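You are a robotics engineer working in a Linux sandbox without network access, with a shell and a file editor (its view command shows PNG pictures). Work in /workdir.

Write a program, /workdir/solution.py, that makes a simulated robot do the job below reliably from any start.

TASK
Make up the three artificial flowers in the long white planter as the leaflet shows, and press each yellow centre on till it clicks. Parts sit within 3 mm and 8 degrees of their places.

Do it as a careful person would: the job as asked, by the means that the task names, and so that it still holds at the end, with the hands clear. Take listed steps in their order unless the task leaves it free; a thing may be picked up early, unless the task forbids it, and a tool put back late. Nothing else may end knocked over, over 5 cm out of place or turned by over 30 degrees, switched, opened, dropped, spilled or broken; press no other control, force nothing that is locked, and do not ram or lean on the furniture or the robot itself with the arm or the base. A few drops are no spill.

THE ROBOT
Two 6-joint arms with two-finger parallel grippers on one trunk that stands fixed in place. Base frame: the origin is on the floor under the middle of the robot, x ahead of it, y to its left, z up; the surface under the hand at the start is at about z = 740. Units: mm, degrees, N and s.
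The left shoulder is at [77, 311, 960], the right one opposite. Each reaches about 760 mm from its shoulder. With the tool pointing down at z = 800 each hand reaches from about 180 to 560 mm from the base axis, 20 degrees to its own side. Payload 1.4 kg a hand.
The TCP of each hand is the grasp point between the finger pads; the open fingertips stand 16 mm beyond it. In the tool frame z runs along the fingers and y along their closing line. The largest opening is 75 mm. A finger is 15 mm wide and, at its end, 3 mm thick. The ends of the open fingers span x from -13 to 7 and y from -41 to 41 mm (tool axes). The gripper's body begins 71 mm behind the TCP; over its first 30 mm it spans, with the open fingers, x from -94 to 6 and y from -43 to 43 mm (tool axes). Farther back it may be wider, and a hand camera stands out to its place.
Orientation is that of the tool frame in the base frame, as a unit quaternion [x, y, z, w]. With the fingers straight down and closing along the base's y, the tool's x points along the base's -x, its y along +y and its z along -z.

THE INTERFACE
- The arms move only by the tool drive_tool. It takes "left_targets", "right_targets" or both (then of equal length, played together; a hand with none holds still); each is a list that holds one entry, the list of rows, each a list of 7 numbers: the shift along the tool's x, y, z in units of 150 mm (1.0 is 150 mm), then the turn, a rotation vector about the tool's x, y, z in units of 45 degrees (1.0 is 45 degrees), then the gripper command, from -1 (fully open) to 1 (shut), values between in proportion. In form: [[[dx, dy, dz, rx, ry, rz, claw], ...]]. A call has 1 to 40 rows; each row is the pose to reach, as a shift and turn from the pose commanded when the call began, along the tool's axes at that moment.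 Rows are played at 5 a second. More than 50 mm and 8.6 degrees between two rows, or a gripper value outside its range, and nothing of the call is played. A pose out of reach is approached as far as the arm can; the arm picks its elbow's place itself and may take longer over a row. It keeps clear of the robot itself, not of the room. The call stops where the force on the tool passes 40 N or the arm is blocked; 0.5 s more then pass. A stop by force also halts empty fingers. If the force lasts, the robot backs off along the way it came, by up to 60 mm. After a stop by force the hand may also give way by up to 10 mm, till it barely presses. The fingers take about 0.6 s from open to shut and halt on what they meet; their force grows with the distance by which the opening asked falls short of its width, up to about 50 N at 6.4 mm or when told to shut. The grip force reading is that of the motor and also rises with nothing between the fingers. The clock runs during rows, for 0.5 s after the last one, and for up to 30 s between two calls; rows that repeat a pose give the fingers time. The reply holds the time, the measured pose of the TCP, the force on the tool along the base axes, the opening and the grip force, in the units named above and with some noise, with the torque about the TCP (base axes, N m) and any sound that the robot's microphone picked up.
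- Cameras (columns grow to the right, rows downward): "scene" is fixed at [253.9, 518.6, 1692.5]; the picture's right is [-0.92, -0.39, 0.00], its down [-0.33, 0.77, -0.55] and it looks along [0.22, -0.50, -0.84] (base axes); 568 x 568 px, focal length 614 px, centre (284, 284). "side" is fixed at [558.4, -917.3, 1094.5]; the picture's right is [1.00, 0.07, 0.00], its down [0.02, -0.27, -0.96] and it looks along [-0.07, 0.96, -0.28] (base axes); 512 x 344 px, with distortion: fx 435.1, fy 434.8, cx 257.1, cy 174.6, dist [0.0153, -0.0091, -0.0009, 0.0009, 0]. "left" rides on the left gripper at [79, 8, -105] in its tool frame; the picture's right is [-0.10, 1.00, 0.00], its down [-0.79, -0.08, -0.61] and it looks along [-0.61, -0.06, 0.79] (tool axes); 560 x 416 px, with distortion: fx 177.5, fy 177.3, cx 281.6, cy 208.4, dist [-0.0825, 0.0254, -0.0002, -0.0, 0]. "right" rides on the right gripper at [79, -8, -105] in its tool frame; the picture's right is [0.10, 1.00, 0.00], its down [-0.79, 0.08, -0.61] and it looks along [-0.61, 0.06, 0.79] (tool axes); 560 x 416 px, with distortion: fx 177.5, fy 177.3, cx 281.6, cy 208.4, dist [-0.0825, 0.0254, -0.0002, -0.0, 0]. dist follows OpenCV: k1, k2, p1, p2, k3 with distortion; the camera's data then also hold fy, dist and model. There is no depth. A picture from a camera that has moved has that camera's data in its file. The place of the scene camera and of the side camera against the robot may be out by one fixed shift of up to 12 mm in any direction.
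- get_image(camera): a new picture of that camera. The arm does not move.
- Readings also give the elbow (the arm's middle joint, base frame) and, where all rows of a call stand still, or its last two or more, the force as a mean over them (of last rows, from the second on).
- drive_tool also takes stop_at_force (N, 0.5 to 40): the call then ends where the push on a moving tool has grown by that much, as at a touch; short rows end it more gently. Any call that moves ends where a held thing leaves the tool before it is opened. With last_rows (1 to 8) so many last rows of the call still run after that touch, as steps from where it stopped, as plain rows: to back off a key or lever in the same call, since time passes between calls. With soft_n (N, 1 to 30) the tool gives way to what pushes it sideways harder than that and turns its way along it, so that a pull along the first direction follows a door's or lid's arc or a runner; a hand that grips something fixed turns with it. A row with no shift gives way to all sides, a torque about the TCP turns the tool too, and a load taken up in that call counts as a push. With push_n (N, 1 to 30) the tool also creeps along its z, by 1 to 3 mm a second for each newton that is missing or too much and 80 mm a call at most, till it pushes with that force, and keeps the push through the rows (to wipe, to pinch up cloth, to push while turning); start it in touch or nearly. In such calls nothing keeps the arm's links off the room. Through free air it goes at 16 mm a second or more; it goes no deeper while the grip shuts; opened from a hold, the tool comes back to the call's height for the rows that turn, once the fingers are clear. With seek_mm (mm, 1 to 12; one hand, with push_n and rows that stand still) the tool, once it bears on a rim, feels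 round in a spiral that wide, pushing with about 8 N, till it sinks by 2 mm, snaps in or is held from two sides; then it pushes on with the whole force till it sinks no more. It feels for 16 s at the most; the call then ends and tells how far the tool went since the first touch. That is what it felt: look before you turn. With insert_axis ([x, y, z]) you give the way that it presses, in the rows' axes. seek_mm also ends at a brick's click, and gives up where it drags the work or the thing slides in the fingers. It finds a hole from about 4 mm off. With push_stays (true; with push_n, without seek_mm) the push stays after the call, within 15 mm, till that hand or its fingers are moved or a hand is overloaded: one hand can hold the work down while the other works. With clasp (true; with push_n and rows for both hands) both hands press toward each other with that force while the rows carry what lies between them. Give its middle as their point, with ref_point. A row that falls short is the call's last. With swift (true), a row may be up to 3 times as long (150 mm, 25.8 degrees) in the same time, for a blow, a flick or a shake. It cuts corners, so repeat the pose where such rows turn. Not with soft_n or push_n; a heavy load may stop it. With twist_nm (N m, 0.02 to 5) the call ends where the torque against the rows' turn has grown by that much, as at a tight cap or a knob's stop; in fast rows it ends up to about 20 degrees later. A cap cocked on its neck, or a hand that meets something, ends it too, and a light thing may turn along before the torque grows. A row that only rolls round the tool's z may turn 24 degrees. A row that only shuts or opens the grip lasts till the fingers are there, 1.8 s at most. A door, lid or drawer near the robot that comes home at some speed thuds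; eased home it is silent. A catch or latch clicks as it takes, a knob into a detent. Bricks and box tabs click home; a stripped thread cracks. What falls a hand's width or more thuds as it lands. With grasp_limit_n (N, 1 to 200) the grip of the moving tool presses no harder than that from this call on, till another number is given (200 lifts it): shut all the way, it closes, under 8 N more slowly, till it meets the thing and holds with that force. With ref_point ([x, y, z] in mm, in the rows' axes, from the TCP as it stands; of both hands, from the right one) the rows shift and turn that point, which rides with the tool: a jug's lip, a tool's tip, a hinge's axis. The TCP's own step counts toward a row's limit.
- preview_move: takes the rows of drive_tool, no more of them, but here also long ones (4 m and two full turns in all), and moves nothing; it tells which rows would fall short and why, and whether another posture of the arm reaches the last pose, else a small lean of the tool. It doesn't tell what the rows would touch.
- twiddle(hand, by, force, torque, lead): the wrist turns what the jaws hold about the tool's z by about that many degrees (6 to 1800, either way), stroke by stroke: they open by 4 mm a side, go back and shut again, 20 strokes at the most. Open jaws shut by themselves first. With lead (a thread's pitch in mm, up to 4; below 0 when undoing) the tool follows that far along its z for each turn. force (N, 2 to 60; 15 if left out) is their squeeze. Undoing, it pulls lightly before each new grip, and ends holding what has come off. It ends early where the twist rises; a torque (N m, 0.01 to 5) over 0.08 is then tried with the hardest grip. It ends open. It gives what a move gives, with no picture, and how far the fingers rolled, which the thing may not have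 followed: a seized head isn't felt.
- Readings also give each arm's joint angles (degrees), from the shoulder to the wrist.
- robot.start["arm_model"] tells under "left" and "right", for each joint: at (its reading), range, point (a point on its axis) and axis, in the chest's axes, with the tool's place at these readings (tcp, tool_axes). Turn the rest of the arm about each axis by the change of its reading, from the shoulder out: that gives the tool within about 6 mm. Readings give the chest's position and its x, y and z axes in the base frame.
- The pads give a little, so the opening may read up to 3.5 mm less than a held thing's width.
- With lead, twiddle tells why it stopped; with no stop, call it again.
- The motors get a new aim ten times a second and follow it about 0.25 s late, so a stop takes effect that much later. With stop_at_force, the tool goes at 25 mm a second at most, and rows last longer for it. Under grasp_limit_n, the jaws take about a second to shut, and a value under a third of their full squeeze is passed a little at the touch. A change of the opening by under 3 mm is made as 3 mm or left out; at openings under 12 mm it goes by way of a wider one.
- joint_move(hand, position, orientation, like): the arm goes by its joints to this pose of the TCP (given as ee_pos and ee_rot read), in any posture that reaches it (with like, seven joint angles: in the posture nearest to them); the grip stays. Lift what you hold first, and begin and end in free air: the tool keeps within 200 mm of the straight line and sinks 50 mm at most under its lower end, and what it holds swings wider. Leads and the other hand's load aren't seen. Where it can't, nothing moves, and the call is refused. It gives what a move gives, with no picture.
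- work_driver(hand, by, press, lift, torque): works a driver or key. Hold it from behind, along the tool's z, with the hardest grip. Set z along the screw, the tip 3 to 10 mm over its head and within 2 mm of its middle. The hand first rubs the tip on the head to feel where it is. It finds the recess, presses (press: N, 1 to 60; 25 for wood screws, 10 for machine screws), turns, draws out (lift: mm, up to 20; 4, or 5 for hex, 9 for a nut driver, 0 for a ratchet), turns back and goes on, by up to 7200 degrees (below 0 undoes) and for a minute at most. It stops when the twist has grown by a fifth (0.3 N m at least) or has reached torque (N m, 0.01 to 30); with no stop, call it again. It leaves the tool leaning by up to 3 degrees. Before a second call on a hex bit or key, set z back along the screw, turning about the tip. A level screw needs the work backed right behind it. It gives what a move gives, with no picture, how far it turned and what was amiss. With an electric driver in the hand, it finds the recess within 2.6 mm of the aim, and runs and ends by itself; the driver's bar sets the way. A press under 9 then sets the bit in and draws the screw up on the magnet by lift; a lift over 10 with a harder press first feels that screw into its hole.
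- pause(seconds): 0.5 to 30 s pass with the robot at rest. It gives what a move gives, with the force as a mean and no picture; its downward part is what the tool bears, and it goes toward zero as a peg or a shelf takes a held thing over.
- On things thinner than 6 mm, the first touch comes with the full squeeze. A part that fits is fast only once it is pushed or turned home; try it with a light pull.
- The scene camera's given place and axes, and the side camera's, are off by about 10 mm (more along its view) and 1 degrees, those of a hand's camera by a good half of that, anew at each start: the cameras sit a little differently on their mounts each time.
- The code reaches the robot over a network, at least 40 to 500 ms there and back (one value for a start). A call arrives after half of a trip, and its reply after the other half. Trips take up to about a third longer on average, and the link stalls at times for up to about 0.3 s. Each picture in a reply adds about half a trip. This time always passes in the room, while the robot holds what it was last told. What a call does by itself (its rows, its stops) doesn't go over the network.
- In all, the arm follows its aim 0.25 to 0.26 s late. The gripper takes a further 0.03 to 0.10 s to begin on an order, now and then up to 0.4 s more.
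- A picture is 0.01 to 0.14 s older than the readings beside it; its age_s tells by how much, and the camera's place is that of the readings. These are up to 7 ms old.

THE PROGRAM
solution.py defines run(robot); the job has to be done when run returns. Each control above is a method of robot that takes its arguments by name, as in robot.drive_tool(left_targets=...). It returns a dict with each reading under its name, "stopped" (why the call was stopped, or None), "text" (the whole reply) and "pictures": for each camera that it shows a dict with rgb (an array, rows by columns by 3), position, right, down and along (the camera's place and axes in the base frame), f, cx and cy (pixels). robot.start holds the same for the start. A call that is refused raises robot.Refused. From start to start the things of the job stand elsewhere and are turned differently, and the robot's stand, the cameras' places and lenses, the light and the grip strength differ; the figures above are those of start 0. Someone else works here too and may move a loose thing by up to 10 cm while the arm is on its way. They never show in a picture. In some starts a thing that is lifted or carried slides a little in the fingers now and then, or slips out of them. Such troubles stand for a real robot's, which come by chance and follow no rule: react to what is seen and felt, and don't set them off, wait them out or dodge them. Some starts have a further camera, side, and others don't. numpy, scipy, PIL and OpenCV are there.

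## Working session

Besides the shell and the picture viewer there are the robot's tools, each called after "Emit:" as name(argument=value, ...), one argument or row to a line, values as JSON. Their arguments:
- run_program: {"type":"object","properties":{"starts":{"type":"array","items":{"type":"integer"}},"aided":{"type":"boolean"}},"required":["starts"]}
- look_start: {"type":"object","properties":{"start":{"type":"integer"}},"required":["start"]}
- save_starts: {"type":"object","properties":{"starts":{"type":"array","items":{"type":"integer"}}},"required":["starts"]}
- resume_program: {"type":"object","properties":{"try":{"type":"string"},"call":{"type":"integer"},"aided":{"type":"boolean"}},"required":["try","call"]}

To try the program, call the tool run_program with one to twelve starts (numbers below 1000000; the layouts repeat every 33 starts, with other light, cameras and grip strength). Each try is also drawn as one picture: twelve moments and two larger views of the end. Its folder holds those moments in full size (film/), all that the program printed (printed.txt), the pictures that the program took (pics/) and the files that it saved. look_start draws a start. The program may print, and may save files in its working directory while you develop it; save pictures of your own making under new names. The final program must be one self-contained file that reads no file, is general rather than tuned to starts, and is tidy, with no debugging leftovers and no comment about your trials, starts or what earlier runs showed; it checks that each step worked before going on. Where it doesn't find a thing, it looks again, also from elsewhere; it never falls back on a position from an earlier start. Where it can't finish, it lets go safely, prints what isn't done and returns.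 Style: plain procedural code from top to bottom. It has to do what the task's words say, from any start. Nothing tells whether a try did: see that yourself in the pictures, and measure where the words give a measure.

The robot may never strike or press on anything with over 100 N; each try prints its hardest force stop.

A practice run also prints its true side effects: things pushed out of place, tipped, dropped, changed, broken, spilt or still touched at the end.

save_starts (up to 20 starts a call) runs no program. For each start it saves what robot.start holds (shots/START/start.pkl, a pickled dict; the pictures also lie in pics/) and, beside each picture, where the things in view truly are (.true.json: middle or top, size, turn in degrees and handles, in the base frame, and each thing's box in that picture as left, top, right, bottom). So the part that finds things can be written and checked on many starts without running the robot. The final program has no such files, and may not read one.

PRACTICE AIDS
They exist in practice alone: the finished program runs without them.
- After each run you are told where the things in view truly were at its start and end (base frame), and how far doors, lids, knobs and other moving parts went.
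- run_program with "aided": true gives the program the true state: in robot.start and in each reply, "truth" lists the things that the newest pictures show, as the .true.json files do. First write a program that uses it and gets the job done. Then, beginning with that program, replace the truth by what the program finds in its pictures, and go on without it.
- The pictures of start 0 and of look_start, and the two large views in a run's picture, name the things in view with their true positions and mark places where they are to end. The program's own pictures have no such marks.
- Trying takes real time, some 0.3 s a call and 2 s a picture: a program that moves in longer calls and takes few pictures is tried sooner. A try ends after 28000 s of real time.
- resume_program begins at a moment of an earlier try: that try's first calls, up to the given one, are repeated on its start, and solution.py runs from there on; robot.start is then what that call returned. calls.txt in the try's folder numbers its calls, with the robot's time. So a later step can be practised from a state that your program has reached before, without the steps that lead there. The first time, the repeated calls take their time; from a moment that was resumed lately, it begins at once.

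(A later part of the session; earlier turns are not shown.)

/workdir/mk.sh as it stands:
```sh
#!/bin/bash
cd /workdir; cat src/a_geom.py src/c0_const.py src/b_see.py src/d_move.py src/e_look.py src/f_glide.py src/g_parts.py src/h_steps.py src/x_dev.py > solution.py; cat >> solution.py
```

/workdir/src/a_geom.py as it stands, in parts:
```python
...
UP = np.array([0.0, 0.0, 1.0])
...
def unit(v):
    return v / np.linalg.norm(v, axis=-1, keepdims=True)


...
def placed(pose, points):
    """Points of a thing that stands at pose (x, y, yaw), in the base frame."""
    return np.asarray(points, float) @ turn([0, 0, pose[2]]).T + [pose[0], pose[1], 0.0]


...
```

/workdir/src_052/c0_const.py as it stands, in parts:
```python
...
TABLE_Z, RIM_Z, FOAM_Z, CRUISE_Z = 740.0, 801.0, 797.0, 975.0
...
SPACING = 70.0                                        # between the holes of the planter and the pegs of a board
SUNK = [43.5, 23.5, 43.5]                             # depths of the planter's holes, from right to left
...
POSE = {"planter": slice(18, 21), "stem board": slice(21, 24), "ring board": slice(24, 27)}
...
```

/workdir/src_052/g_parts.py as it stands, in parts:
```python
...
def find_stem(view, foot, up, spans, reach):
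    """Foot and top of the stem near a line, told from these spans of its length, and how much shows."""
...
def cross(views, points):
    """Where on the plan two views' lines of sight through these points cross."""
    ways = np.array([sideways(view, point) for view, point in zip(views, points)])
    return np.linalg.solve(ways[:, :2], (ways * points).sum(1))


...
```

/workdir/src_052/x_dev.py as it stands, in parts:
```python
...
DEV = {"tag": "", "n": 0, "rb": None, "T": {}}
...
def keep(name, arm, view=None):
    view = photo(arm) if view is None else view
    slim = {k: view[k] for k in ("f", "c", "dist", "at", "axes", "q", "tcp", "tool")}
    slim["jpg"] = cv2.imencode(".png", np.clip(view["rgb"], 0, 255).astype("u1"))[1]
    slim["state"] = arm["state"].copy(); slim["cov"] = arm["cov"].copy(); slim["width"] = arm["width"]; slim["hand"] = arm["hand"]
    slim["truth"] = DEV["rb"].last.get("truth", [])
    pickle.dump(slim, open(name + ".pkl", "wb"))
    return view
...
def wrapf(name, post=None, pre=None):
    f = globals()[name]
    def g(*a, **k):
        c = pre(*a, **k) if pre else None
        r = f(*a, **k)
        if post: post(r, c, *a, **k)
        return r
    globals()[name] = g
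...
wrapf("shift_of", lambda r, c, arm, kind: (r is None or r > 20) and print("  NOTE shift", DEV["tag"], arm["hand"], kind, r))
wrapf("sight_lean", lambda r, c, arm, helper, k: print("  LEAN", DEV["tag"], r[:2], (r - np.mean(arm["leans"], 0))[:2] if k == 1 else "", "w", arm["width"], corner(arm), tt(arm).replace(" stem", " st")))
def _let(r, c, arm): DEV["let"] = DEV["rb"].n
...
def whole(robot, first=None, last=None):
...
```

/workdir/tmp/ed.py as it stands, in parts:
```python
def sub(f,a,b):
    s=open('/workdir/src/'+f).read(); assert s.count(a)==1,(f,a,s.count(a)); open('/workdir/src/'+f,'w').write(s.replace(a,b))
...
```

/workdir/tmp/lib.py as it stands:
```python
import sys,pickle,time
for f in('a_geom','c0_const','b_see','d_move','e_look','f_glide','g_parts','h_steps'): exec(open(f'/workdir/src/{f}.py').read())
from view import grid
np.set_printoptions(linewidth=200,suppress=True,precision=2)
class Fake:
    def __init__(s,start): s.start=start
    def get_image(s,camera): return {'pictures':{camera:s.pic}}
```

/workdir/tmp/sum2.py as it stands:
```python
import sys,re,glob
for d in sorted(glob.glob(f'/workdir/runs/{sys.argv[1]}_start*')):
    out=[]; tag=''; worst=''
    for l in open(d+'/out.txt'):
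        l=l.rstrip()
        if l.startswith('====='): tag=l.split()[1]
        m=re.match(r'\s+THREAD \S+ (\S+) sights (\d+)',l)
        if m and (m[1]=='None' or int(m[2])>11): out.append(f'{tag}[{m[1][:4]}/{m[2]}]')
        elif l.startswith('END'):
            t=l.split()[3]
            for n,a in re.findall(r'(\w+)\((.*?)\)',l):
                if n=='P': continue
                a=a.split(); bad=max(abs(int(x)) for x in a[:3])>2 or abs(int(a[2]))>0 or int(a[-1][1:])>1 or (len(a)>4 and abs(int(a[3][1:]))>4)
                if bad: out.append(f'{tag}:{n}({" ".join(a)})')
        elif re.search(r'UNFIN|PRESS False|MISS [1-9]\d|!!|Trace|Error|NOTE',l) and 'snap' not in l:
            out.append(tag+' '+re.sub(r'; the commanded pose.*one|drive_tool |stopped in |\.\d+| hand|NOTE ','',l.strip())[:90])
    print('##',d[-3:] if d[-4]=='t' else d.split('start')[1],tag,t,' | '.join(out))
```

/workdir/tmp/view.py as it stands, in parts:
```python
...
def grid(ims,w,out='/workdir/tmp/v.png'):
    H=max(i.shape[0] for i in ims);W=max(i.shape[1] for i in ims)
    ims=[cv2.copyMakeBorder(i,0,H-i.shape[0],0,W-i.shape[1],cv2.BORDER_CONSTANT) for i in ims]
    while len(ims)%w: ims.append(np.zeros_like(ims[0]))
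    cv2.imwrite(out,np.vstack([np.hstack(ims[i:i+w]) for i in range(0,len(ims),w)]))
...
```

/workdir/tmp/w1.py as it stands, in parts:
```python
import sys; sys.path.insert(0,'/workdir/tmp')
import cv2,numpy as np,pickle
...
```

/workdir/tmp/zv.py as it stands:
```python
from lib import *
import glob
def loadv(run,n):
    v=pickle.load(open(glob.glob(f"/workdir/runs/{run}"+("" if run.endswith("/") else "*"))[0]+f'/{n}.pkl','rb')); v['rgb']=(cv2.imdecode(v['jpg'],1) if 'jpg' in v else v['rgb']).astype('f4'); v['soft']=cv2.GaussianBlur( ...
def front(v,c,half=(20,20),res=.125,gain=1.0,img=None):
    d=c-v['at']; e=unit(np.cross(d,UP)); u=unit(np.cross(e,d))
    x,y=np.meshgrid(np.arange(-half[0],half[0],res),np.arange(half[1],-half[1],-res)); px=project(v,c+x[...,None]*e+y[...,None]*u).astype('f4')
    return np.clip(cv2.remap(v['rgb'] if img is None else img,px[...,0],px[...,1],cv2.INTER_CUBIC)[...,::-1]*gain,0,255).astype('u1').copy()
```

Emit:
run_program(
  starts=[1000,1001,1002,1003,1004,1005,1006,1007,1008,1009,1010,1011],
)

```text
start 1000: the program ran to its end; ended at 969 s after 702 calls; force stops 0; side effects: none; picture: runs/052_start1000/film.png
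truly, at the start (base frame, mm): flower planter middle [531.0, -56.0, 770.0], turned -97.0 degrees; flower stem middle [619.0, 396.0, 819.0], turned 91.0 degrees; leaf collar middle [549.0, 394.0, 772.0], turned 1.0 degrees; large petal ring middle [572.0, -322.0, 756.0], turned 93.0 degrees; small petal ring middle [491.0, -397.0, 757.0], turned 93.0 degrees; flower stem middle [621.0, 326.0, 819.0], turned 91.0 degrees; leaf collar middle [551.0, 324.0, 772.0], turned 1.0 degrees; large petal ring middle [576.0, -392.0, 756.0], turned 93.0 degrees; small petal ring middle [484.0, -257.0, 757.0], turned 93.0 degrees; flower stem middle [623.0, 256.0, 819.0], turned 91.0 degrees; leaf collar middle [553.0, 254.0, 772.0], turned 1.0 degrees; large petal ring middle [568.0, -252.0, 756.0], turned 93.0 degrees; small petal ring middle [487.0, -327.0, 757.0], turned 93.0 degrees; flower centre middle [481.0, 393.0, 770.0], turned 91.0 degrees; flower centre middle [483.0, 323.0, 770.0], turned 91.0 degrees; flower centre middle [485.0, 253.0, 770.0], turned 91.0 degrees
truly, at the end (base frame, mm): flower planter middle [531.0, -56.0, 770.0], turned -97.0 degrees; flower stem middle [540.0, 14.0, 829.0], turned 52.0 degrees; leaf collar middle [540.0, 14.0, 839.0], turned -7.0 degrees; large petal ring middle [539.0, 14.0, 887.0], turned 108.0 degrees; small petal ring middle [522.0, -125.0, 897.0], turned 150.0 degrees; flower stem middle [531.0, -56.0, 849.0], turned 52.0 degrees; leaf collar middle [531.0, -56.0, 859.0], turned -62.0 degrees; large petal ring middle [530.0, -56.0, 907.0], turned 160.0 degrees; small petal ring middle [531.0, -56.0, 917.0], turned 82.0 degrees; flower stem middle [522.0, -125.0, 829.0], turned 53.0 degrees; leaf collar middle [522.0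, -124.0, 839.0], turned -6.0 degrees; large petal ring middle [522.0, -124.0, 887.0], turned 107.0 degrees; small petal ring middle [540.0, 14.0, 897.0], turned 142.0 degrees; flower centre middle [540.0, 14.0, 906.0], turned 60.0 degrees; flower centre middle [531.0, -56.0, 926.0], turned 57.0 degrees; flower centre middle [522.0, -125.0, 906.0], turned 49.0 degrees
The three flowers are made up, and each centre has clicked.

start 1001: the program ran to its end; ended at 1303 s after 813 calls; force stops 0; side effects: none; picture: runs/052_start1001/film.png
truly, at the start (base frame, mm): flower planter middle [554.0, -65.0, 770.0], turned -83.0 degrees; flower stem middle [616.0, 400.0, 819.0], turned 93.0 degrees; leaf collar middle [546.0, 396.0, 772.0], turned 3.0 degrees; large petal ring middle [581.0, -315.0, 756.0], turned 92.0 degrees; small petal ring middle [498.0, -388.0, 757.0], turned 92.0 degrees; flower stem middle [620.0, 330.0, 819.0], turned 93.0 degrees; leaf collar middle [550.0, 326.0, 772.0], turned 3.0 degrees; large petal ring middle [583.0, -385.0, 756.0], turned 92.0 degrees; small petal ring middle [494.0, -248.0, 757.0], turned 92.0 degrees; flower stem middle [624.0, 260.0, 819.0], turned 93.0 degrees; leaf collar middle [554.0, 256.0, 772.0], turned 3.0 degrees; large petal ring middle [579.0, -245.0, 756.0], turned 92.0 degrees; small petal ring middle [496.0, -318.0, 757.0], turned 92.0 degrees; flower centre middle [478.0, 392.0, 770.0], turned 93.0 degrees; flower centre middle [482.0, 322.0, 770.0], turned 93.0 degrees; flower centre middle [486.0, 252.0, 770.0], turned 93.0 degrees
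truly, at the end (base frame, mm): flower planter middle [554.0, -65.0, 770.0], turned -83.0 degrees; flower stem middle [545.0, 5.0, 829.0], turned 52.0 degrees; leaf collar middle [545.0, 5.0, 839.0], turned 8.0 degrees; large petal ring middle [545.0, 5.0, 887.0], turned 123.0 degrees; small petal ring middle [563.0, -134.0, 897.0], turned 157.0 degrees; flower stem middle [554.0, -65.0, 849.0], turned 54.0 degrees; leaf collar middle [554.0, -65.0, 859.0], turned -47.0 degrees; large petal ring middle [553.0, -64.0, 907.0], turned 123.0 degrees; small petal ring middle [553.0, -65.0, 917.0], turned 97.0 degrees; flower stem middle [563.0, -134.0, 829.0], turned 59.0 degrees; leaf collar middle [563.0, -134.0, 839.0], turned 10.0 degrees; large petal ring middle [562.0, -134.0, 887.0], turned 123.0 degrees; small petal ring middle [545.0, 5.0, 897.0], turned 156.0 degrees; flower centre middle [545.0, 5.0, 906.0], turned 57.0 degrees; flower centre middle [554.0, -65.0, 926.0], turned 54.0 degrees; flower centre middle [563.0, -134.0, 906.0], turned 49.0 degrees
Stopped: the middle flower doesn't stay upright.
Not done: middle centre

start 1002: the program ran to its end; ended at 910 s after 646 calls; force stops 0; side effects: none; picture: runs/052_start1002/film.png
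truly, at the start (base frame, mm): flower planter middle [536.0, -59.0, 770.0], turned -84.0 degrees; flower stem middle [622.0, 322.0, 819.0], turned 68.0 degrees; leaf collar middle [557.0, 349.0, 772.0], turned -22.0 degrees; large petal ring middle [585.0, -309.0, 756.0], turned 90.0 degrees; small petal ring middle [500.0, -380.0, 757.0], turned 90.0 degrees; flower stem middle [595.0, 258.0, 819.0], turned 68.0 degrees; leaf collar middle [531.0, 284.0, 772.0], turned -22.0 degrees; large petal ring middle [585.0, -379.0, 756.0], turned 90.0 degrees; small petal ring middle [500.0, -240.0, 757.0], turned 90.0 degrees; flower stem middle [569.0, 193.0, 819.0], turned 68.0 degrees; leaf collar middle [504.0, 219.0, 772.0], turned -22.0 degrees; large petal ring middle [585.0, -239.0, 756.0], turned 90.0 degrees; small petal ring middle [500.0, -310.0, 757.0], turned 90.0 degrees; flower centre middle [494.0, 375.0, 770.0], turned 68.0 degrees; flower centre middle [468.0, 310.0, 770.0], turned 68.0 degrees; flower centre middle [441.0, 245.0, 770.0], turned 68.0 degrees
truly, at the end (base frame, mm): flower planter middle [536.0, -59.0, 770.0], turned -84.0 degrees; flower stem middle [528.0, 10.0, 829.0], turned 37.0 degrees; leaf collar middle [528.0, 11.0, 839.0], turned 4.0 degrees; large petal ring middle [528.0, 11.0, 887.0], turned 122.0 degrees; small petal ring middle [543.0, -129.0, 897.0], turned 157.0 degrees; flower stem middle [536.0, -60.0, 849.0], turned 37.0 degrees; leaf collar middle [535.0, -60.0, 859.0], turned -48.0 degrees; large petal ring middle [535.0, -59.0, 907.0], turned 122.0 degrees; small petal ring middle [535.0, -60.0, 917.0], turned 96.0 degrees; flower stem middle [543.0, -129.0, 829.0], turned 33.0 degrees; leaf collar middle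 [543.0, -129.0, 839.0], turned 6.0 degrees; large petal ring middle [542.0, -129.0, 887.0], turned 122.0 degrees; small petal ring middle [528.0, 10.0, 897.0], turned 156.0 degrees; flower centre middle [528.0, 10.0, 906.0], turned 59.0 degrees; flower centre middle [536.0, -60.0, 926.0], turned 54.0 degrees; flower centre middle [543.0, -129.0, 906.0], turned 52.0 degrees
The three flowers are made up, and each centre has clicked.

start 1003: the program ran to its end; ended at 875 s after 703 calls; force stops 0; side effects: none; picture: runs/052_start1003/film.png
truly, at the start (base frame, mm): flower planter middle [521.0, -65.0, 770.0], turned -89.0 degrees; flower stem middle [620.0, 340.0, 819.0], turned 94.0 degrees; leaf collar middle [550.0, 334.0, 772.0], turned 4.0 degrees; large petal ring middle [585.0, -309.0, 756.0], turned 90.0 degrees; small petal ring middle [500.0, -380.0, 757.0], turned 90.0 degrees; flower stem middle [625.0, 270.0, 819.0], turned 94.0 degrees; leaf collar middle [555.0, 264.0, 772.0], turned 4.0 degrees; large petal ring middle [585.0, -379.0, 756.0], turned 90.0 degrees; small petal ring middle [500.0, -240.0, 757.0], turned 90.0 degrees; flower stem middle [630.0, 200.0, 819.0], turned 94.0 degrees; leaf collar middle [560.0, 195.0, 772.0], turned 4.0 degrees; large petal ring middle [585.0, -239.0, 756.0], turned 90.0 degrees; small petal ring middle [500.0, -310.0, 757.0], turned 90.0 degrees; flower centre middle [482.0, 329.0, 770.0], turned 94.0 degrees; flower centre middle [487.0, 259.0, 770.0], turned 94.0 degrees; flower centre middle [493.0, 190.0, 770.0], turned 94.0 degrees
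truly, at the end (base frame, mm): flower planter middle [521.0, -65.0, 770.0], turned -89.0 degrees; flower stem middle [519.0, 5.0, 829.0], turned 56.0 degrees; leaf collar middle [519.0, 6.0, 839.0], turned 1.0 degrees; large petal ring middle [518.0, 6.0, 887.0], turned 117.0 degrees; small petal ring middle [522.0, -134.0, 897.0], turned 150.0 degrees; flower stem middle [520.0, -64.0, 849.0], turned 61.0 degrees; leaf collar middle [520.0, -64.0, 859.0], turned -53.0 degrees; large petal ring middle [520.0, -63.0, 907.0], turned 117.0 degrees; small petal ring middle [520.0, -64.0, 917.0], turned 90.0 degrees; flower stem middle [523.0, -134.0, 829.0], turned 63.0 degrees; leaf collar middle [522.0, -134.0, 839.0], turned 2.0 degrees; large petal ring middle [522.0, -134.0, 887.0], turned 118.0 degrees; small petal ring middle [518.0, 5.0, 897.0], turned 151.0 degrees; flower centre middle [519.0, 5.0, 906.0], turned 56.0 degrees; flower centre middle [520.0, -64.0, 926.0], turned 53.0 degrees; flower centre middle [522.0, -134.0, 906.0], turned 47.0 degrees
The three flowers are made up, and each centre has clicked.

start 1004: the program ran to its end; ended at 1007 s after 639 calls; force stops 0; side effects: none; picture: runs/052_start1004/film.png
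truly, at the start (base frame, mm): flower planter middle [544.0, -54.0, 770.0], turned -91.0 degrees; flower stem middle [661.0, 371.0, 819.0], turned 80.0 degrees; leaf collar middle [592.0, 383.0, 772.0], turned -10.0 degrees; large petal ring middle [557.0, -324.0, 756.0], turned 111.0 degrees; small petal ring middle [503.0, -421.0, 757.0], turned 111.0 degrees; flower stem middle [649.0, 302.0, 819.0], turned 80.0 degrees; leaf collar middle [580.0, 314.0, 772.0], turned -10.0 degrees; large petal ring middle [582.0, -389.0, 756.0], turned 111.0 degrees; small petal ring middle [453.0, -290.0, 757.0], turned 111.0 degrees; flower stem middle [636.0, 233.0, 819.0], turned 80.0 degrees; leaf collar middle [567.0, 245.0, 772.0], turned -10.0 degrees; large petal ring middle [532.0, -259.0, 756.0], turned 111.0 degrees; small petal ring middle [478.0, -355.0, 757.0], turned 111.0 degrees; flower centre middle [525.0, 395.0, 770.0], turned 80.0 degrees; flower centre middle [513.0, 326.0, 770.0], turned 80.0 degrees; flower centre middle [501.0, 258.0, 770.0], turned 80.0 degrees
truly, at the end (base frame, mm): flower planter middle [544.0, -54.0, 770.0], turned -91.0 degrees; flower stem middle [544.0, 16.0, 829.0], turned 41.0 degrees; leaf collar middle [544.0, 16.0, 839.0], turned -1.0 degrees; large petal ring middle [543.0, 16.0, 887.0], turned 166.0 degrees; small petal ring middle [542.0, -124.0, 897.0], turned 149.0 degrees; flower stem middle [543.0, -54.0, 849.0], turned 43.0 degrees; leaf collar middle [543.0, -54.0, 859.0], turned -55.0 degrees; large petal ring middle [542.0, -54.0, 907.0], turned 166.0 degrees; small petal ring middle [543.0, -54.0, 917.0], turned 149.0 degrees; flower stem middle [543.0, -124.0, 829.0], turned 44.0 degrees; leaf collar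 middle [543.0, -124.0, 839.0], turned 0.0 degrees; large petal ring middle [542.0, -124.0, 887.0], turned 168.0 degrees; small petal ring middle [544.0, 16.0, 897.0], turned 148.0 degrees; flower centre middle [544.0, 16.0, 906.0], turned 59.0 degrees; flower centre middle [543.0, -54.0, 926.0], turned 55.0 degrees; flower centre middle [543.0, -124.0, 906.0], turned 48.0 degrees
The three flowers are made up, and each centre has clicked.

start 1005: the program ran to its end; ended at 874 s after 703 calls; force stops 0; side effects: none; picture: runs/052_start1005/film.png
truly, at the start (base frame, mm): flower planter middle [535.0, -44.0, 770.0], turned -93.0 degrees; flower stem middle [610.0, 391.0, 819.0], turned 106.0 degrees; leaf collar middle [543.0, 372.0, 772.0], turned 16.0 degrees; large petal ring middle [583.0, -322.0, 756.0], turned 88.0 degrees; small petal ring middle [496.0, -391.0, 757.0], turned 88.0 degrees; flower stem middle [629.0, 324.0, 819.0], turned 106.0 degrees; leaf collar middle [562.0, 305.0, 772.0], turned 16.0 degrees; large petal ring middle [581.0, -392.0, 756.0], turned 88.0 degrees; small petal ring middle [499.0, -251.0, 757.0], turned 88.0 degrees; flower stem middle [648.0, 257.0, 819.0], turned 106.0 degrees; leaf collar middle [581.0, 237.0, 772.0], turned 16.0 degrees; large petal ring middle [584.0, -252.0, 756.0], turned 88.0 degrees; small petal ring middle [498.0, -321.0, 757.0], turned 88.0 degrees; flower centre middle [477.0, 354.0, 770.0], turned 106.0 degrees; flower centre middle [496.0, 286.0, 770.0], turned 106.0 degrees; flower centre middle [516.0, 219.0, 770.0], turned 106.0 degrees
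truly, at the end (base frame, mm): flower planter middle [535.0, -44.0, 770.0], turned -93.0 degrees; flower stem middle [538.0, 26.0, 829.0], turned 69.0 degrees; leaf collar middle [538.0, 26.0, 839.0], turned -3.0 degrees; large petal ring middle [537.0, 26.0, 887.0], turned 113.0 degrees; small petal ring middle [531.0, -114.0, 897.0], turned 145.0 degrees; flower stem middle [535.0, -44.0, 849.0], turned 70.0 degrees; leaf collar middle [534.0, -44.0, 859.0], turned -57.0 degrees; large petal ring middle [534.0, -44.0, 907.0], turned 116.0 degrees; small petal ring middle [534.0, -44.0, 917.0], turned 87.0 degrees; flower stem middle [531.0, -114.0, 829.0], turned 67.0 degrees; leaf collar middle [531.0, -113.0, 839.0], turned -4.0 degrees; large petal ring middle [531.0, -113.0, 887.0], turned 114.0 degrees; small petal ring middle [538.0, 26.0, 897.0], turned 146.0 degrees; flower centre middle [538.0, 26.0, 906.0], turned 62.0 degrees; flower centre middle [535.0, -44.0, 926.0], turned 56.0 degrees; flower centre middle [531.0, -114.0, 906.0], turned 51.0 degrees
The three flowers are made up, and each centre has clicked.

start 1006: the program ran to its end; ended at 972 s after 699 calls; force stops 0; side effects: none; picture: runs/052_start1006/film.png
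truly, at the start (base frame, mm): flower planter middle [553.0, -60.0, 770.0], turned -81.0 degrees; flower stem middle [647.0, 339.0, 819.0], turned 91.0 degrees; leaf collar middle [577.0, 337.0, 772.0], turned 1.0 degrees; large petal ring middle [567.0, -316.0, 756.0], turned 91.0 degrees; small petal ring middle [484.0, -388.0, 757.0], turned 91.0 degrees; flower stem middle [649.0, 269.0, 819.0], turned 91.0 degrees; leaf collar middle [579.0, 267.0, 772.0], turned 1.0 degrees; large petal ring middle [568.0, -386.0, 756.0], turned 91.0 degrees; small petal ring middle [481.0, -248.0, 757.0], turned 91.0 degrees; flower stem middle [651.0, 199.0, 819.0], turned 91.0 degrees; leaf collar middle [581.0, 197.0, 772.0], turned 1.0 degrees; large petal ring middle [566.0, -246.0, 756.0], turned 91.0 degrees; small petal ring middle [482.0, -318.0, 757.0], turned 91.0 degrees; flower centre middle [509.0, 336.0, 770.0], turned 91.0 degrees; flower centre middle [511.0, 266.0, 770.0], turned 91.0 degrees; flower centre middle [513.0, 196.0, 770.0], turned 91.0 degrees
truly, at the end (base frame, mm): flower planter middle [555.0, -62.0, 770.0], turned -81.0 degrees; flower stem middle [544.0, 6.0, 829.0], turned 57.0 degrees; leaf collar middle [544.0, 7.0, 839.0], turned 10.0 degrees; large petal ring middle [543.0, 7.0, 887.0], turned 125.0 degrees; small petal ring middle [566.0, -131.0, 897.0], turned 159.0 degrees; flower stem middle [555.0, -62.0, 849.0], turned 59.0 degrees; leaf collar middle [555.0, -62.0, 859.0], turned -47.0 degrees; large petal ring middle [554.0, -62.0, 907.0], turned 124.0 degrees; small petal ring middle [554.0, -63.0, 917.0], turned 100.0 degrees; flower stem middle [566.0, -131.0, 829.0], turned 58.0 degrees; leaf collar middle [567.0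, -131.0, 839.0], turned 6.0 degrees; large petal ring middle [565.0, -131.0, 887.0], turned 125.0 degrees; small petal ring middle [543.0, 7.0, 897.0], turned 159.0 degrees; flower centre middle [544.0, 6.0, 906.0], turned 56.0 degrees; flower centre middle [555.0, -62.0, 926.0], turned 53.0 degrees; flower centre middle [566.0, -131.0, 906.0], turned 50.0 degrees
The three flowers are made up, and each centre has clicked.

start 1007: the program ran to its end; ended at 891 s after 696 calls; force stops 0; side effects: none; picture: runs/052_start1007/film.png
truly, at the start (base frame, mm): flower planter middle [542.0, -44.0, 770.0], turned -81.0 degrees; flower stem middle [623.0, 371.0, 819.0], turned 79.0 degrees; leaf collar middle [554.0, 384.0, 772.0], turned -11.0 degrees; large petal ring middle [585.0, -309.0, 756.0], turned 90.0 degrees; small petal ring middle [500.0, -380.0, 757.0], turned 90.0 degrees; flower stem middle [609.0, 302.0, 819.0], turned 79.0 degrees; leaf collar middle [541.0, 315.0, 772.0], turned -11.0 degrees; large petal ring middle [585.0, -379.0, 756.0], turned 90.0 degrees; small petal ring middle [500.0, -240.0, 757.0], turned 90.0 degrees; flower stem middle [596.0, 233.0, 819.0], turned 79.0 degrees; leaf collar middle [527.0, 246.0, 772.0], turned -11.0 degrees; large petal ring middle [585.0, -239.0, 756.0], turned 90.0 degrees; small petal ring middle [500.0, -310.0, 757.0], turned 90.0 degrees; flower centre middle [487.0, 397.0, 770.0], turned 79.0 degrees; flower centre middle [474.0, 328.0, 770.0], turned 79.0 degrees; flower centre middle [461.0, 259.0, 770.0], turned 79.0 degrees
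truly, at the end (base frame, mm): flower planter middle [542.0, -44.0, 770.0], turned -81.0 degrees; flower stem middle [532.0, 25.0, 829.0], turned 37.0 degrees; leaf collar middle [532.0, 26.0, 839.0], turned 9.0 degrees; large petal ring middle [531.0, 26.0, 887.0], turned 125.0 degrees; small petal ring middle [553.0, -113.0, 897.0], turned 159.0 degrees; flower stem middle [542.0, -44.0, 849.0], turned 42.0 degrees; leaf collar middle [542.0, -44.0, 859.0], turned -46.0 degrees; large petal ring middle [542.0, -43.0, 907.0], turned 124.0 degrees; small petal ring middle [542.0, -44.0, 917.0], turned 99.0 degrees; flower stem middle [553.0, -113.0, 829.0], turned 48.0 degrees; leaf collar middle [553.0, -113.0, 839.0], turned 11.0 degrees; large petal ring middle [552.0, -112.0, 887.0], turned 125.0 degrees; small petal ring middle [531.0, 25.0, 897.0], turned 159.0 degrees; flower centre middle [532.0, 25.0, 906.0], turned 58.0 degrees; flower centre middle [542.0, -44.0, 926.0], turned 55.0 degrees; flower centre middle [553.0, -113.0, 906.0], turned 50.0 degrees
Stopped: the middle flower doesn't stay upright.
Not done: middle centre

start 1008: the program ran to its end; ended at 932 s after 719 calls; force stops 0; side effects: none; picture: runs/052_start1008/film.png
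truly, at the start (base frame, mm): flower planter middle [540.0, -60.0, 770.0], turned -81.0 degrees; flower stem middle [628.0, 358.0, 819.0], turned 102.0 degrees; leaf collar middle [559.0, 344.0, 772.0], turned 12.0 degrees; large petal ring middle [581.0, -313.0, 756.0], turned 89.0 degrees; small petal ring middle [494.0, -383.0, 757.0], turned 89.0 degrees; flower stem middle [642.0, 289.0, 819.0], turned 102.0 degrees; leaf collar middle [573.0, 275.0, 772.0], turned 12.0 degrees; large petal ring middle [579.0, -383.0, 756.0], turned 89.0 degrees; small petal ring middle [497.0, -243.0, 757.0], turned 89.0 degrees; flower stem middle [656.0, 221.0, 819.0], turned 102.0 degrees; leaf collar middle [587.0, 207.0, 772.0], turned 12.0 degrees; large petal ring middle [582.0, -243.0, 756.0], turned 89.0 degrees; small petal ring middle [496.0, -313.0, 757.0], turned 89.0 degrees; flower centre middle [493.0, 330.0, 770.0], turned 102.0 degrees; flower centre middle [507.0, 262.0, 770.0], turned 102.0 degrees; flower centre middle [521.0, 193.0, 770.0], turned 102.0 degrees
truly, at the end (base frame, mm): flower planter middle [540.0, -60.0, 770.0], turned -81.0 degrees; flower stem middle [530.0, 9.0, 829.0], turned 69.0 degrees; leaf collar middle [530.0, 10.0, 839.0], turned 10.0 degrees; large petal ring middle [529.0, 9.0, 887.0], turned 124.0 degrees; small petal ring middle [551.0, -129.0, 897.0], turned 158.0 degrees; flower stem middle [540.0, -60.0, 849.0], turned 67.0 degrees; leaf collar middle [540.0, -60.0, 859.0], turned -46.0 degrees; large petal ring middle [539.0, -59.0, 907.0], turned 124.0 degrees; small petal ring middle [540.0, -60.0, 917.0], turned 99.0 degrees; flower stem middle [551.0, -129.0, 829.0], turned 69.0 degrees; leaf collar middle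 [550.0, -129.0, 839.0], turned 10.0 degrees; large petal ring middle [550.0, -129.0, 887.0], turned 124.0 degrees; small petal ring middle [530.0, 9.0, 897.0], turned 158.0 degrees; flower centre middle [530.0, 9.0, 906.0], turned 57.0 degrees; flower centre middle [540.0, -60.0, 926.0], turned 55.0 degrees; flower centre middle [551.0, -129.0, 906.0], turned 49.0 degrees
The three flowers are made up, and each centre has clicked.

start 1009: the program ran to its end; ended at 905 s after 708 calls; force stops 0; side effects: none; picture: runs/052_start1009/film.png
truly, at the start (base frame, mm): flower planter middle [541.0, -46.0, 770.0], turned -85.0 degrees; flower stem middle [630.0, 372.0, 819.0], turned 88.0 degrees; leaf collar middle [560.0, 374.0, 772.0], turned -2.0 degrees; large petal ring middle [553.0, -327.0, 756.0], turned 114.0 degrees; small petal ring middle [504.0, -426.0, 757.0], turned 114.0 degrees; flower stem middle [628.0, 302.0, 819.0], turned 88.0 degrees; leaf collar middle [558.0, 304.0, 772.0], turned -2.0 degrees; large petal ring middle [581.0, -391.0, 756.0], turned 114.0 degrees; small petal ring middle [447.0, -298.0, 757.0], turned 114.0 degrees; flower stem middle [625.0, 232.0, 819.0], turned 88.0 degrees; leaf collar middle [555.0, 234.0, 772.0], turned -2.0 degrees; large petal ring middle [525.0, -263.0, 756.0], turned 114.0 degrees; small petal ring middle [476.0, -362.0, 757.0], turned 114.0 degrees; flower centre middle [492.0, 376.0, 770.0], turned 88.0 degrees; flower centre middle [490.0, 306.0, 770.0], turned 88.0 degrees; flower centre middle [487.0, 236.0, 770.0], turned 88.0 degrees
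truly, at the end (base frame, mm): flower planter middle [542.0, -46.0, 770.0], turned -85.0 degrees; flower stem middle [536.0, 24.0, 829.0], turned 52.0 degrees; leaf collar middle [536.0, 24.0, 839.0], turned 4.0 degrees; large petal ring middle [535.0, 23.0, 887.0], turned 173.0 degrees; small petal ring middle [548.0, -116.0, 897.0], turned 155.0 degrees; flower stem middle [541.0, -46.0, 849.0], turned 52.0 degrees; leaf collar middle [541.0, -46.0, 859.0], turned -50.0 degrees; large petal ring middle [540.0, -46.0, 907.0], turned 171.0 degrees; small petal ring middle [541.0, -46.0, 917.0], turned 153.0 degrees; flower stem middle [548.0, -116.0, 829.0], turned 61.0 degrees; leaf collar middle [547.0, -116.0, 839.0], turned 6.0 degrees; large petal ring middle [547.0, -116.0, 887.0], turned 173.0 degrees; small petal ring middle [536.0, 23.0, 897.0], turned 154.0 degrees; flower centre middle [536.0, 24.0, 906.0], turned 58.0 degrees; flower centre middle [541.0, -46.0, 926.0], turned 54.0 degrees; flower centre middle [548.0, -116.0, 906.0], turned 49.0 degrees
The three flowers are made up, and each centre has clicked.

start 1010: the program ran to its end; ended at 866 s after 649 calls; force stops 0; side effects: none; picture: runs/052_start1010/film.png
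truly, at the start (base frame, mm): flower planter middle [546.0, -31.0, 770.0], turned -97.0 degrees; flower stem middle [628.0, 342.0, 819.0], turned 94.0 degrees; leaf collar middle [558.0, 337.0, 772.0], turned 4.0 degrees; large petal ring middle [569.0, -319.0, 756.0], turned 89.0 degrees; small petal ring middle [483.0, -389.0, 757.0], turned 89.0 degrees; flower stem middle [633.0, 272.0, 819.0], turned 94.0 degrees; leaf collar middle [563.0, 267.0, 772.0], turned 4.0 degrees; large petal ring middle [568.0, -389.0, 756.0], turned 89.0 degrees; small petal ring middle [484.0, -249.0, 757.0], turned 89.0 degrees; flower stem middle [637.0, 202.0, 819.0], turned 94.0 degrees; leaf collar middle [567.0, 198.0, 772.0], turned 4.0 degrees; large petal ring middle [569.0, -249.0, 756.0], turned 89.0 degrees; small petal ring middle [484.0, -319.0, 757.0], turned 89.0 degrees; flower centre middle [490.0, 333.0, 770.0], turned 94.0 degrees; flower centre middle [495.0, 263.0, 770.0], turned 94.0 degrees; flower centre middle [499.0, 193.0, 770.0], turned 94.0 degrees
truly, at the end (base frame, mm): flower planter middle [546.0, -31.0, 770.0], turned -97.0 degrees; flower stem middle [555.0, 39.0, 829.0], turned 61.0 degrees; leaf collar middle [554.0, 39.0, 839.0], turned -6.0 degrees; large petal ring middle [554.0, 39.0, 887.0], turned 108.0 degrees; small petal ring middle [537.0, -100.0, 897.0], turned 143.0 degrees; flower stem middle [545.0, -31.0, 849.0], turned 66.0 degrees; leaf collar middle [545.0, -31.0, 859.0], turned -61.0 degrees; large petal ring middle [545.0, -30.0, 907.0], turned 108.0 degrees; small petal ring middle [545.0, -31.0, 917.0], turned 82.0 degrees; flower stem middle [537.0, -100.0, 829.0], turned 62.0 degrees; leaf collar middle [537.0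, -99.0, 839.0], turned -6.0 degrees; large petal ring middle [537.0, -99.0, 887.0], turned 109.0 degrees; small petal ring middle [554.0, 38.0, 897.0], turned 142.0 degrees; flower centre middle [554.0, 39.0, 906.0], turned 61.0 degrees; flower centre middle [545.0, -31.0, 926.0], turned 55.0 degrees; flower centre middle [537.0, -100.0, 906.0], turned 50.0 degrees
The three flowers are made up, and each centre has clicked.

start 1011: the program ran to its end; ended at 960 s after 692 calls; force stops 0; side effects: none; picture: runs/052_start1011/film.png
truly, at the start (base frame, mm): flower planter middle [523.0, -65.0, 770.0], turned -88.0 degrees; flower stem middle [614.0, 359.0, 819.0], turned 95.0 degrees; leaf collar middle [545.0, 352.0, 772.0], turned 5.0 degrees; large petal ring middle [585.0, -309.0, 756.0], turned 90.0 degrees; small petal ring middle [500.0, -380.0, 757.0], turned 90.0 degrees; flower stem middle [620.0, 289.0, 819.0], turned 95.0 degrees; leaf collar middle [551.0, 283.0, 772.0], turned 5.0 degrees; large petal ring middle [585.0, -379.0, 756.0], turned 90.0 degrees; small petal ring middle [500.0, -240.0, 757.0], turned 90.0 degrees; flower stem middle [626.0, 219.0, 819.0], turned 95.0 degrees; leaf collar middle [557.0, 213.0, 772.0], turned 5.0 degrees; large petal ring middle [585.0, -239.0, 756.0], turned 90.0 degrees; small petal ring middle [500.0, -310.0, 757.0], turned 90.0 degrees; flower centre middle [477.0, 347.0, 770.0], turned 95.0 degrees; flower centre middle [483.0, 277.0, 770.0], turned 95.0 degrees; flower centre middle [489.0, 207.0, 770.0], turned 95.0 degrees
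truly, at the end (base frame, mm): flower planter middle [523.0, -65.0, 770.0], turned -88.0 degrees; flower stem middle [520.0, 5.0, 829.0], turned 58.0 degrees; leaf collar middle [520.0, 5.0, 839.0], turned 3.0 degrees; large petal ring middle [520.0, 5.0, 887.0], turned 118.0 degrees; small petal ring middle [525.0, -135.0, 897.0], turned 152.0 degrees; flower stem middle [523.0, -65.0, 849.0], turned 61.0 degrees; leaf collar middle [523.0, -64.0, 859.0], turned -52.0 degrees; large petal ring middle [522.0, -64.0, 907.0], turned 118.0 degrees; small petal ring middle [523.0, -65.0, 917.0], turned 92.0 degrees; flower stem middle [526.0, -135.0, 829.0], turned 62.0 degrees; leaf collar middle [525.0, -134.0, 839.0], turned 3.0 degrees; large petal ring middle [525.0, -134.0, 887.0], turned 118.0 degrees; small petal ring middle [520.0, 5.0, 897.0], turned 152.0 degrees; flower centre middle [520.0, 5.0, 906.0], turned 58.0 degrees; flower centre middle [523.0, -65.0, 926.0], turned 53.0 degrees; flower centre middle [525.0, -135.0, 906.0], turned 48.0 degrees
The three flowers are made up, and each centre has clicked.
```

```bash
cd /workdir; for d in runs/052*; do echo "$d: $(head -c 300 $d/printed.txt)"; done
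```

```text
runs/052_start1000: The three flowers are made up, and each centre has clicked.
runs/052_start1001: Stopped: the middle flower doesn't stay upright.
Not done: middle centre
runs/052_start1002: The three flowers are made up, and each centre has clicked.
runs/052_start1003: The three flowers are made up, and each centre has clicked.
runs/052_start1004: The three flowers are made up, and each centre has clicked.
runs/052_start1005: The three flowers are made up, and each centre has clicked.
runs/052_start1006: The three flowers are made up, and each centre has clicked.
runs/052_start1007: Stopped: the middle flower doesn't stay upright.
Not done: middle centre
runs/052_start1008: The three flowers are made up, and each centre has clicked.
runs/052_start1009: The three flowers are made up, and each centre has clicked.
runs/052_start1010: The three flowers are made up, and each centre has clicked.
runs/052_start1011: The three flowers are made up, and each centre has clicked.
```

```bash
cd /workdir; cp solution.py tmp/final_052.py; python - <<'E'
import sys; sys.path.insert(0,'/workdir/tmp')
from ed import *
sub('x_dev.py','''wrapf("sight_lean", lambda r, c, arm, helper, k: print(''','''wrapf("sight_lean", lambda r, c, arm, helper, k: [keep(f"{DEV['tag']}_l{t}{DEV['rb'].n}", arm, v) for t, v in zip("aw", DEV["views"])] and print(''')
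E
./mk.sh <<'E'
def run(robot): whole(robot)
E
python -m py_compile solution.py
```

```text
(no output)
```

Emit:
run_program(
  starts=[1000,1001,1007],
  aided=true,
)

```text
start 1000: the program ran to its end; ended at 959 s after 725 calls; force stops 0; side effects: none; picture: runs/053_start1000/film.png
truly, at the start (base frame, mm): flower planter middle [531.0, -56.0, 770.0], turned -97.0 degrees; flower stem middle [619.0, 396.0, 819.0], turned 91.0 degrees; leaf collar middle [549.0, 394.0, 772.0], turned 1.0 degrees; large petal ring middle [572.0, -322.0, 756.0], turned 93.0 degrees; small petal ring middle [491.0, -397.0, 757.0], turned 93.0 degrees; flower stem middle [621.0, 326.0, 819.0], turned 91.0 degrees; leaf collar middle [551.0, 324.0, 772.0], turned 1.0 degrees; large petal ring middle [576.0, -392.0, 756.0], turned 93.0 degrees; small petal ring middle [484.0, -257.0, 757.0], turned 93.0 degrees; flower stem middle [623.0, 256.0, 819.0], turned 91.0 degrees; leaf collar middle [553.0, 254.0, 772.0], turned 1.0 degrees; large petal ring middle [568.0, -252.0, 756.0], turned 93.0 degrees; small petal ring middle [487.0, -327.0, 757.0], turned 93.0 degrees; flower centre middle [481.0, 393.0, 770.0], turned 91.0 degrees; flower centre middle [483.0, 323.0, 770.0], turned 91.0 degrees; flower centre middle [485.0, 253.0, 770.0], turned 91.0 degrees
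truly, at the end (base frame, mm): flower planter middle [531.0, -56.0, 770.0], turned -97.0 degrees; flower stem middle [540.0, 14.0, 829.0], turned 52.0 degrees; leaf collar middle [540.0, 14.0, 839.0], turned -7.0 degrees; large petal ring middle [539.0, 14.0, 887.0], turned 108.0 degrees; small petal ring middle [522.0, -125.0, 897.0], turned 142.0 degrees; flower stem middle [531.0, -55.0, 849.0], turned 52.0 degrees; leaf collar middle [531.0, -55.0, 859.0], turned -62.0 degrees; large petal ring middle [530.0, -55.0, 907.0], turned 108.0 degrees; small petal ring middle [531.0, -56.0, 917.0], turned 83.0 degrees; flower stem middle [522.0, -125.0, 829.0], turned 51.0 degrees; leaf collar middle [522.0, -125.0, 839.0], turned -7.0 degrees; large petal ring middle [522.0, -124.0, 887.0], turned 108.0 degrees; small petal ring middle [540.0, 14.0, 897.0], turned 142.0 degrees; flower centre middle [540.0, 14.0, 906.0], turned 59.0 degrees; flower centre middle [531.0, -55.0, 926.0], turned 54.0 degrees; flower centre middle [522.0, -125.0, 906.0], turned 49.0 degrees

start 1001: the program ran to its end; ended at 1226 s after 755 calls; force stops 0; side effects: none; picture: runs/053_start1001/film.png
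truly, at the start (base frame, mm): flower planter middle [554.0, -65.0, 770.0], turned -83.0 degrees; flower stem middle [616.0, 400.0, 819.0], turned 93.0 degrees; leaf collar middle [546.0, 396.0, 772.0], turned 3.0 degrees; large petal ring middle [581.0, -315.0, 756.0], turned 92.0 degrees; small petal ring middle [498.0, -388.0, 757.0], turned 92.0 degrees; flower stem middle [620.0, 330.0, 819.0], turned 93.0 degrees; leaf collar middle [550.0, 326.0, 772.0], turned 3.0 degrees; large petal ring middle [583.0, -385.0, 756.0], turned 92.0 degrees; small petal ring middle [494.0, -248.0, 757.0], turned 92.0 degrees; flower stem middle [624.0, 260.0, 819.0], turned 93.0 degrees; leaf collar middle [554.0, 256.0, 772.0], turned 3.0 degrees; large petal ring middle [579.0, -245.0, 756.0], turned 92.0 degrees; small petal ring middle [496.0, -318.0, 757.0], turned 92.0 degrees; flower centre middle [478.0, 392.0, 770.0], turned 93.0 degrees; flower centre middle [482.0, 322.0, 770.0], turned 93.0 degrees; flower centre middle [486.0, 252.0, 770.0], turned 93.0 degrees
truly, at the end (base frame, mm): flower planter middle [555.0, -66.0, 770.0], turned -82.0 degrees; flower stem middle [546.0, 3.0, 829.0], turned 52.0 degrees; leaf collar middle [546.0, 3.0, 839.0], turned 7.0 degrees; large petal ring middle [545.0, 3.0, 887.0], turned 123.0 degrees; small petal ring middle [564.0, -135.0, 897.0], turned 158.0 degrees; flower stem middle [555.0, -67.0, 849.0], turned 53.0 degrees; leaf collar middle [555.0, -67.0, 859.0], turned -47.0 degrees; large petal ring middle [555.0, -66.0, 907.0], turned 123.0 degrees; small petal ring middle [556.0, -66.0, 917.0], turned 97.0 degrees; flower stem middle [565.0, -135.0, 829.0], turned 60.0 degrees; leaf collar middle [564.0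, -135.0, 839.0], turned 9.0 degrees; large petal ring middle [564.0, -135.0, 887.0], turned 124.0 degrees; small petal ring middle [545.0, 3.0, 897.0], turned 157.0 degrees; flower centre middle [546.0, 3.0, 906.0], turned 58.0 degrees; flower centre middle [555.0, -67.0, 926.0], turned 53.0 degrees; flower centre middle [565.0, -135.0, 906.0], turned 49.0 degrees

start 1007: the program ran to its end; ended at 890 s after 743 calls; force stops 0; side effects: none; picture: runs/053_start1007/film.png
truly, at the start (base frame, mm): flower planter middle [542.0, -44.0, 770.0], turned -81.0 degrees; flower stem middle [623.0, 371.0, 819.0], turned 79.0 degrees; leaf collar middle [554.0, 384.0, 772.0], turned -11.0 degrees; large petal ring middle [585.0, -309.0, 756.0], turned 90.0 degrees; small petal ring middle [500.0, -380.0, 757.0], turned 90.0 degrees; flower stem middle [609.0, 302.0, 819.0], turned 79.0 degrees; leaf collar middle [541.0, 315.0, 772.0], turned -11.0 degrees; large petal ring middle [585.0, -379.0, 756.0], turned 90.0 degrees; small petal ring middle [500.0, -240.0, 757.0], turned 90.0 degrees; flower stem middle [596.0, 233.0, 819.0], turned 79.0 degrees; leaf collar middle [527.0, 246.0, 772.0], turned -11.0 degrees; large petal ring middle [585.0, -239.0, 756.0], turned 90.0 degrees; small petal ring middle [500.0, -310.0, 757.0], turned 90.0 degrees; flower centre middle [487.0, 397.0, 770.0], turned 79.0 degrees; flower centre middle [474.0, 328.0, 770.0], turned 79.0 degrees; flower centre middle [461.0, 259.0, 770.0], turned 79.0 degrees
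truly, at the end (base frame, mm): flower planter middle [542.0, -44.0, 770.0], turned -81.0 degrees; flower stem middle [531.0, 25.0, 829.0], turned 39.0 degrees; leaf collar middle [532.0, 25.0, 839.0], turned 9.0 degrees; large petal ring middle [530.0, 26.0, 887.0], turned 125.0 degrees; small petal ring middle [552.0, -113.0, 897.0], turned 159.0 degrees; flower stem middle [542.0, -44.0, 849.0], turned 43.0 degrees; leaf collar middle [542.0, -44.0, 859.0], turned -46.0 degrees; large petal ring middle [542.0, -43.0, 907.0], turned 125.0 degrees; small petal ring middle [542.0, -44.0, 917.0], turned 98.0 degrees; flower stem middle [553.0, -113.0, 829.0], turned 46.0 degrees; leaf collar middle [553.0, -112.0, 839.0], turned 9.0 degrees; large petal ring middle [552.0, -112.0, 887.0], turned 125.0 degrees; small petal ring middle [531.0, 25.0, 897.0], turned 159.0 degrees; flower centre middle [531.0, 25.0, 906.0], turned 58.0 degrees; flower centre middle [542.0, -44.0, 926.0], turned 54.0 degrees; flower centre middle [553.0, -113.0, 906.0], turned 50.0 degrees
```

```bash
cd /workdir; python tmp/sum2.py 053; grep -h "LEAN" runs/053*/out.txt | sed -E 's/ +/ /g; s/(w [0-9.]+) \[[^]]*\]/\1/' | cut -c1-80
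```

```text
## 1000 Y1 953.4 
## 1001 Y1 1128.0 Y1 UNFINISHED Y1 the middle flower doesn't stay upright
## 1007 Y1 884.4 
 LEAN Y0 [-2.6 2.1] w 15.0 (522 -125 906 y49 t0) st(522 -125 829 y51 t0)
 LEAN Y2 [-3.5 0.6] w 14.7 (540 13 906 y59 t0) st(540 14 829 y52 t0)
 LEAN Y1 [-3.5 0.6] [-0.5 -0.8] w 10.6 (531 -56 926 y54 t0) st(531 -56 850 y52 t
 LEAN Y1 [-3.9 0.9] [-0.9 -0.4] w 14.7 (531 -55 926 y54 t0) st(531 -55 849 y52 t
 LEAN Y0 [-2.9 3.1] w 14.9 (565 -135 906 y49 t0) st(565 -135 829 y60 t0)
 LEAN Y2 [-3.8 0.6] w 14.9 (546 3 906 y58 t0) st(546 3 829 y52 t0)
 LEAN Y1 [-2.8 2.7] [0.6 0.9] w 10.9 (556 -67 926 y53 t1) st(556 -67 849 y54 t0)
 LEAN Y1 [ 3.1 18. ] [ 6.4 16.2] w 14.9 (555 -67 926 y53 t0) st(555 -67 849 y53 
 LEAN Y0 [-3.6 3.2] w 15.0 (553 -113 906 y50 t0) st(553 -113 829 y46 t0)
 LEAN Y2 [-3.8 0.3] w 15.0 (531 25 906 y58 t0) st(531 25 829 y39 t0)
 LEAN Y1 [-4.4 2.8] [-0.7 1.1] w 10.5 (542 -43 926 y54 t1) st(542 -43 850 y43 t0
 LEAN Y1 [-3.9 1.6] [-0.2 -0.1] w 14.5 (542 -44 926 y54 t0) st(542 -44 849 y43 t
```

```bash
cd /workdir/tmp; cat > w7.py <<'E'
from zv import *
import re
def ons(st,k,h): return placed(st[POSE['planter']],[SPACING*(1-k),0,FOAM_Z-SUNK[k]+h])
ims=[]
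for run in ('053_start1001','053_start1007'):
  for f in sorted(glob.glob(f'/workdir/runs/{run}/Y1_la*.pkl')):
    v=loadv(run+'/',f.split('/')[-1][:-4]); foot=ons(v['state'],1,3)
    st,sc=find_stem(v,foot,UP,[(29,70),(102,121)],14); print(sc,st[1]-st[0],st[0]-foot)
    c=foot+85*UP; im=front(v,c,(30,75),.3,1.5); d=c-v['at']; e=unit(np.cross(d,UP)); u=unit(np.cross(e,d))
    for h in list(range(29,70,4))+list(range(102,121,4)):
        p=st[0]+(st[1]-st[0])*h/151; r=p-v['at']; p=v['at']+r*(d@d)/(r@d)-c
        cv2.circle(im,(int((p@e+30)/.3),int((75-p@u)/.3)),1,(0,0,255),-1)
    ims.append(im)
grid(ims,4)
E
python w7.py
```

```text
0.7193063100179037 [  0.16   0.18 151.  ] [0.99 1.11 0.  ]
0.5116478830286463 [ 10.81  12.18 151.  ] [-7.19 -8.11  0.  ]
0.7871257146199544 [ -0.48  -0.55 151.  ] [0.88 1.01 0.  ]
0.6116941867896939 [ -0.85  -0.99 151.  ] [0.34 0.4  0.  ]
```

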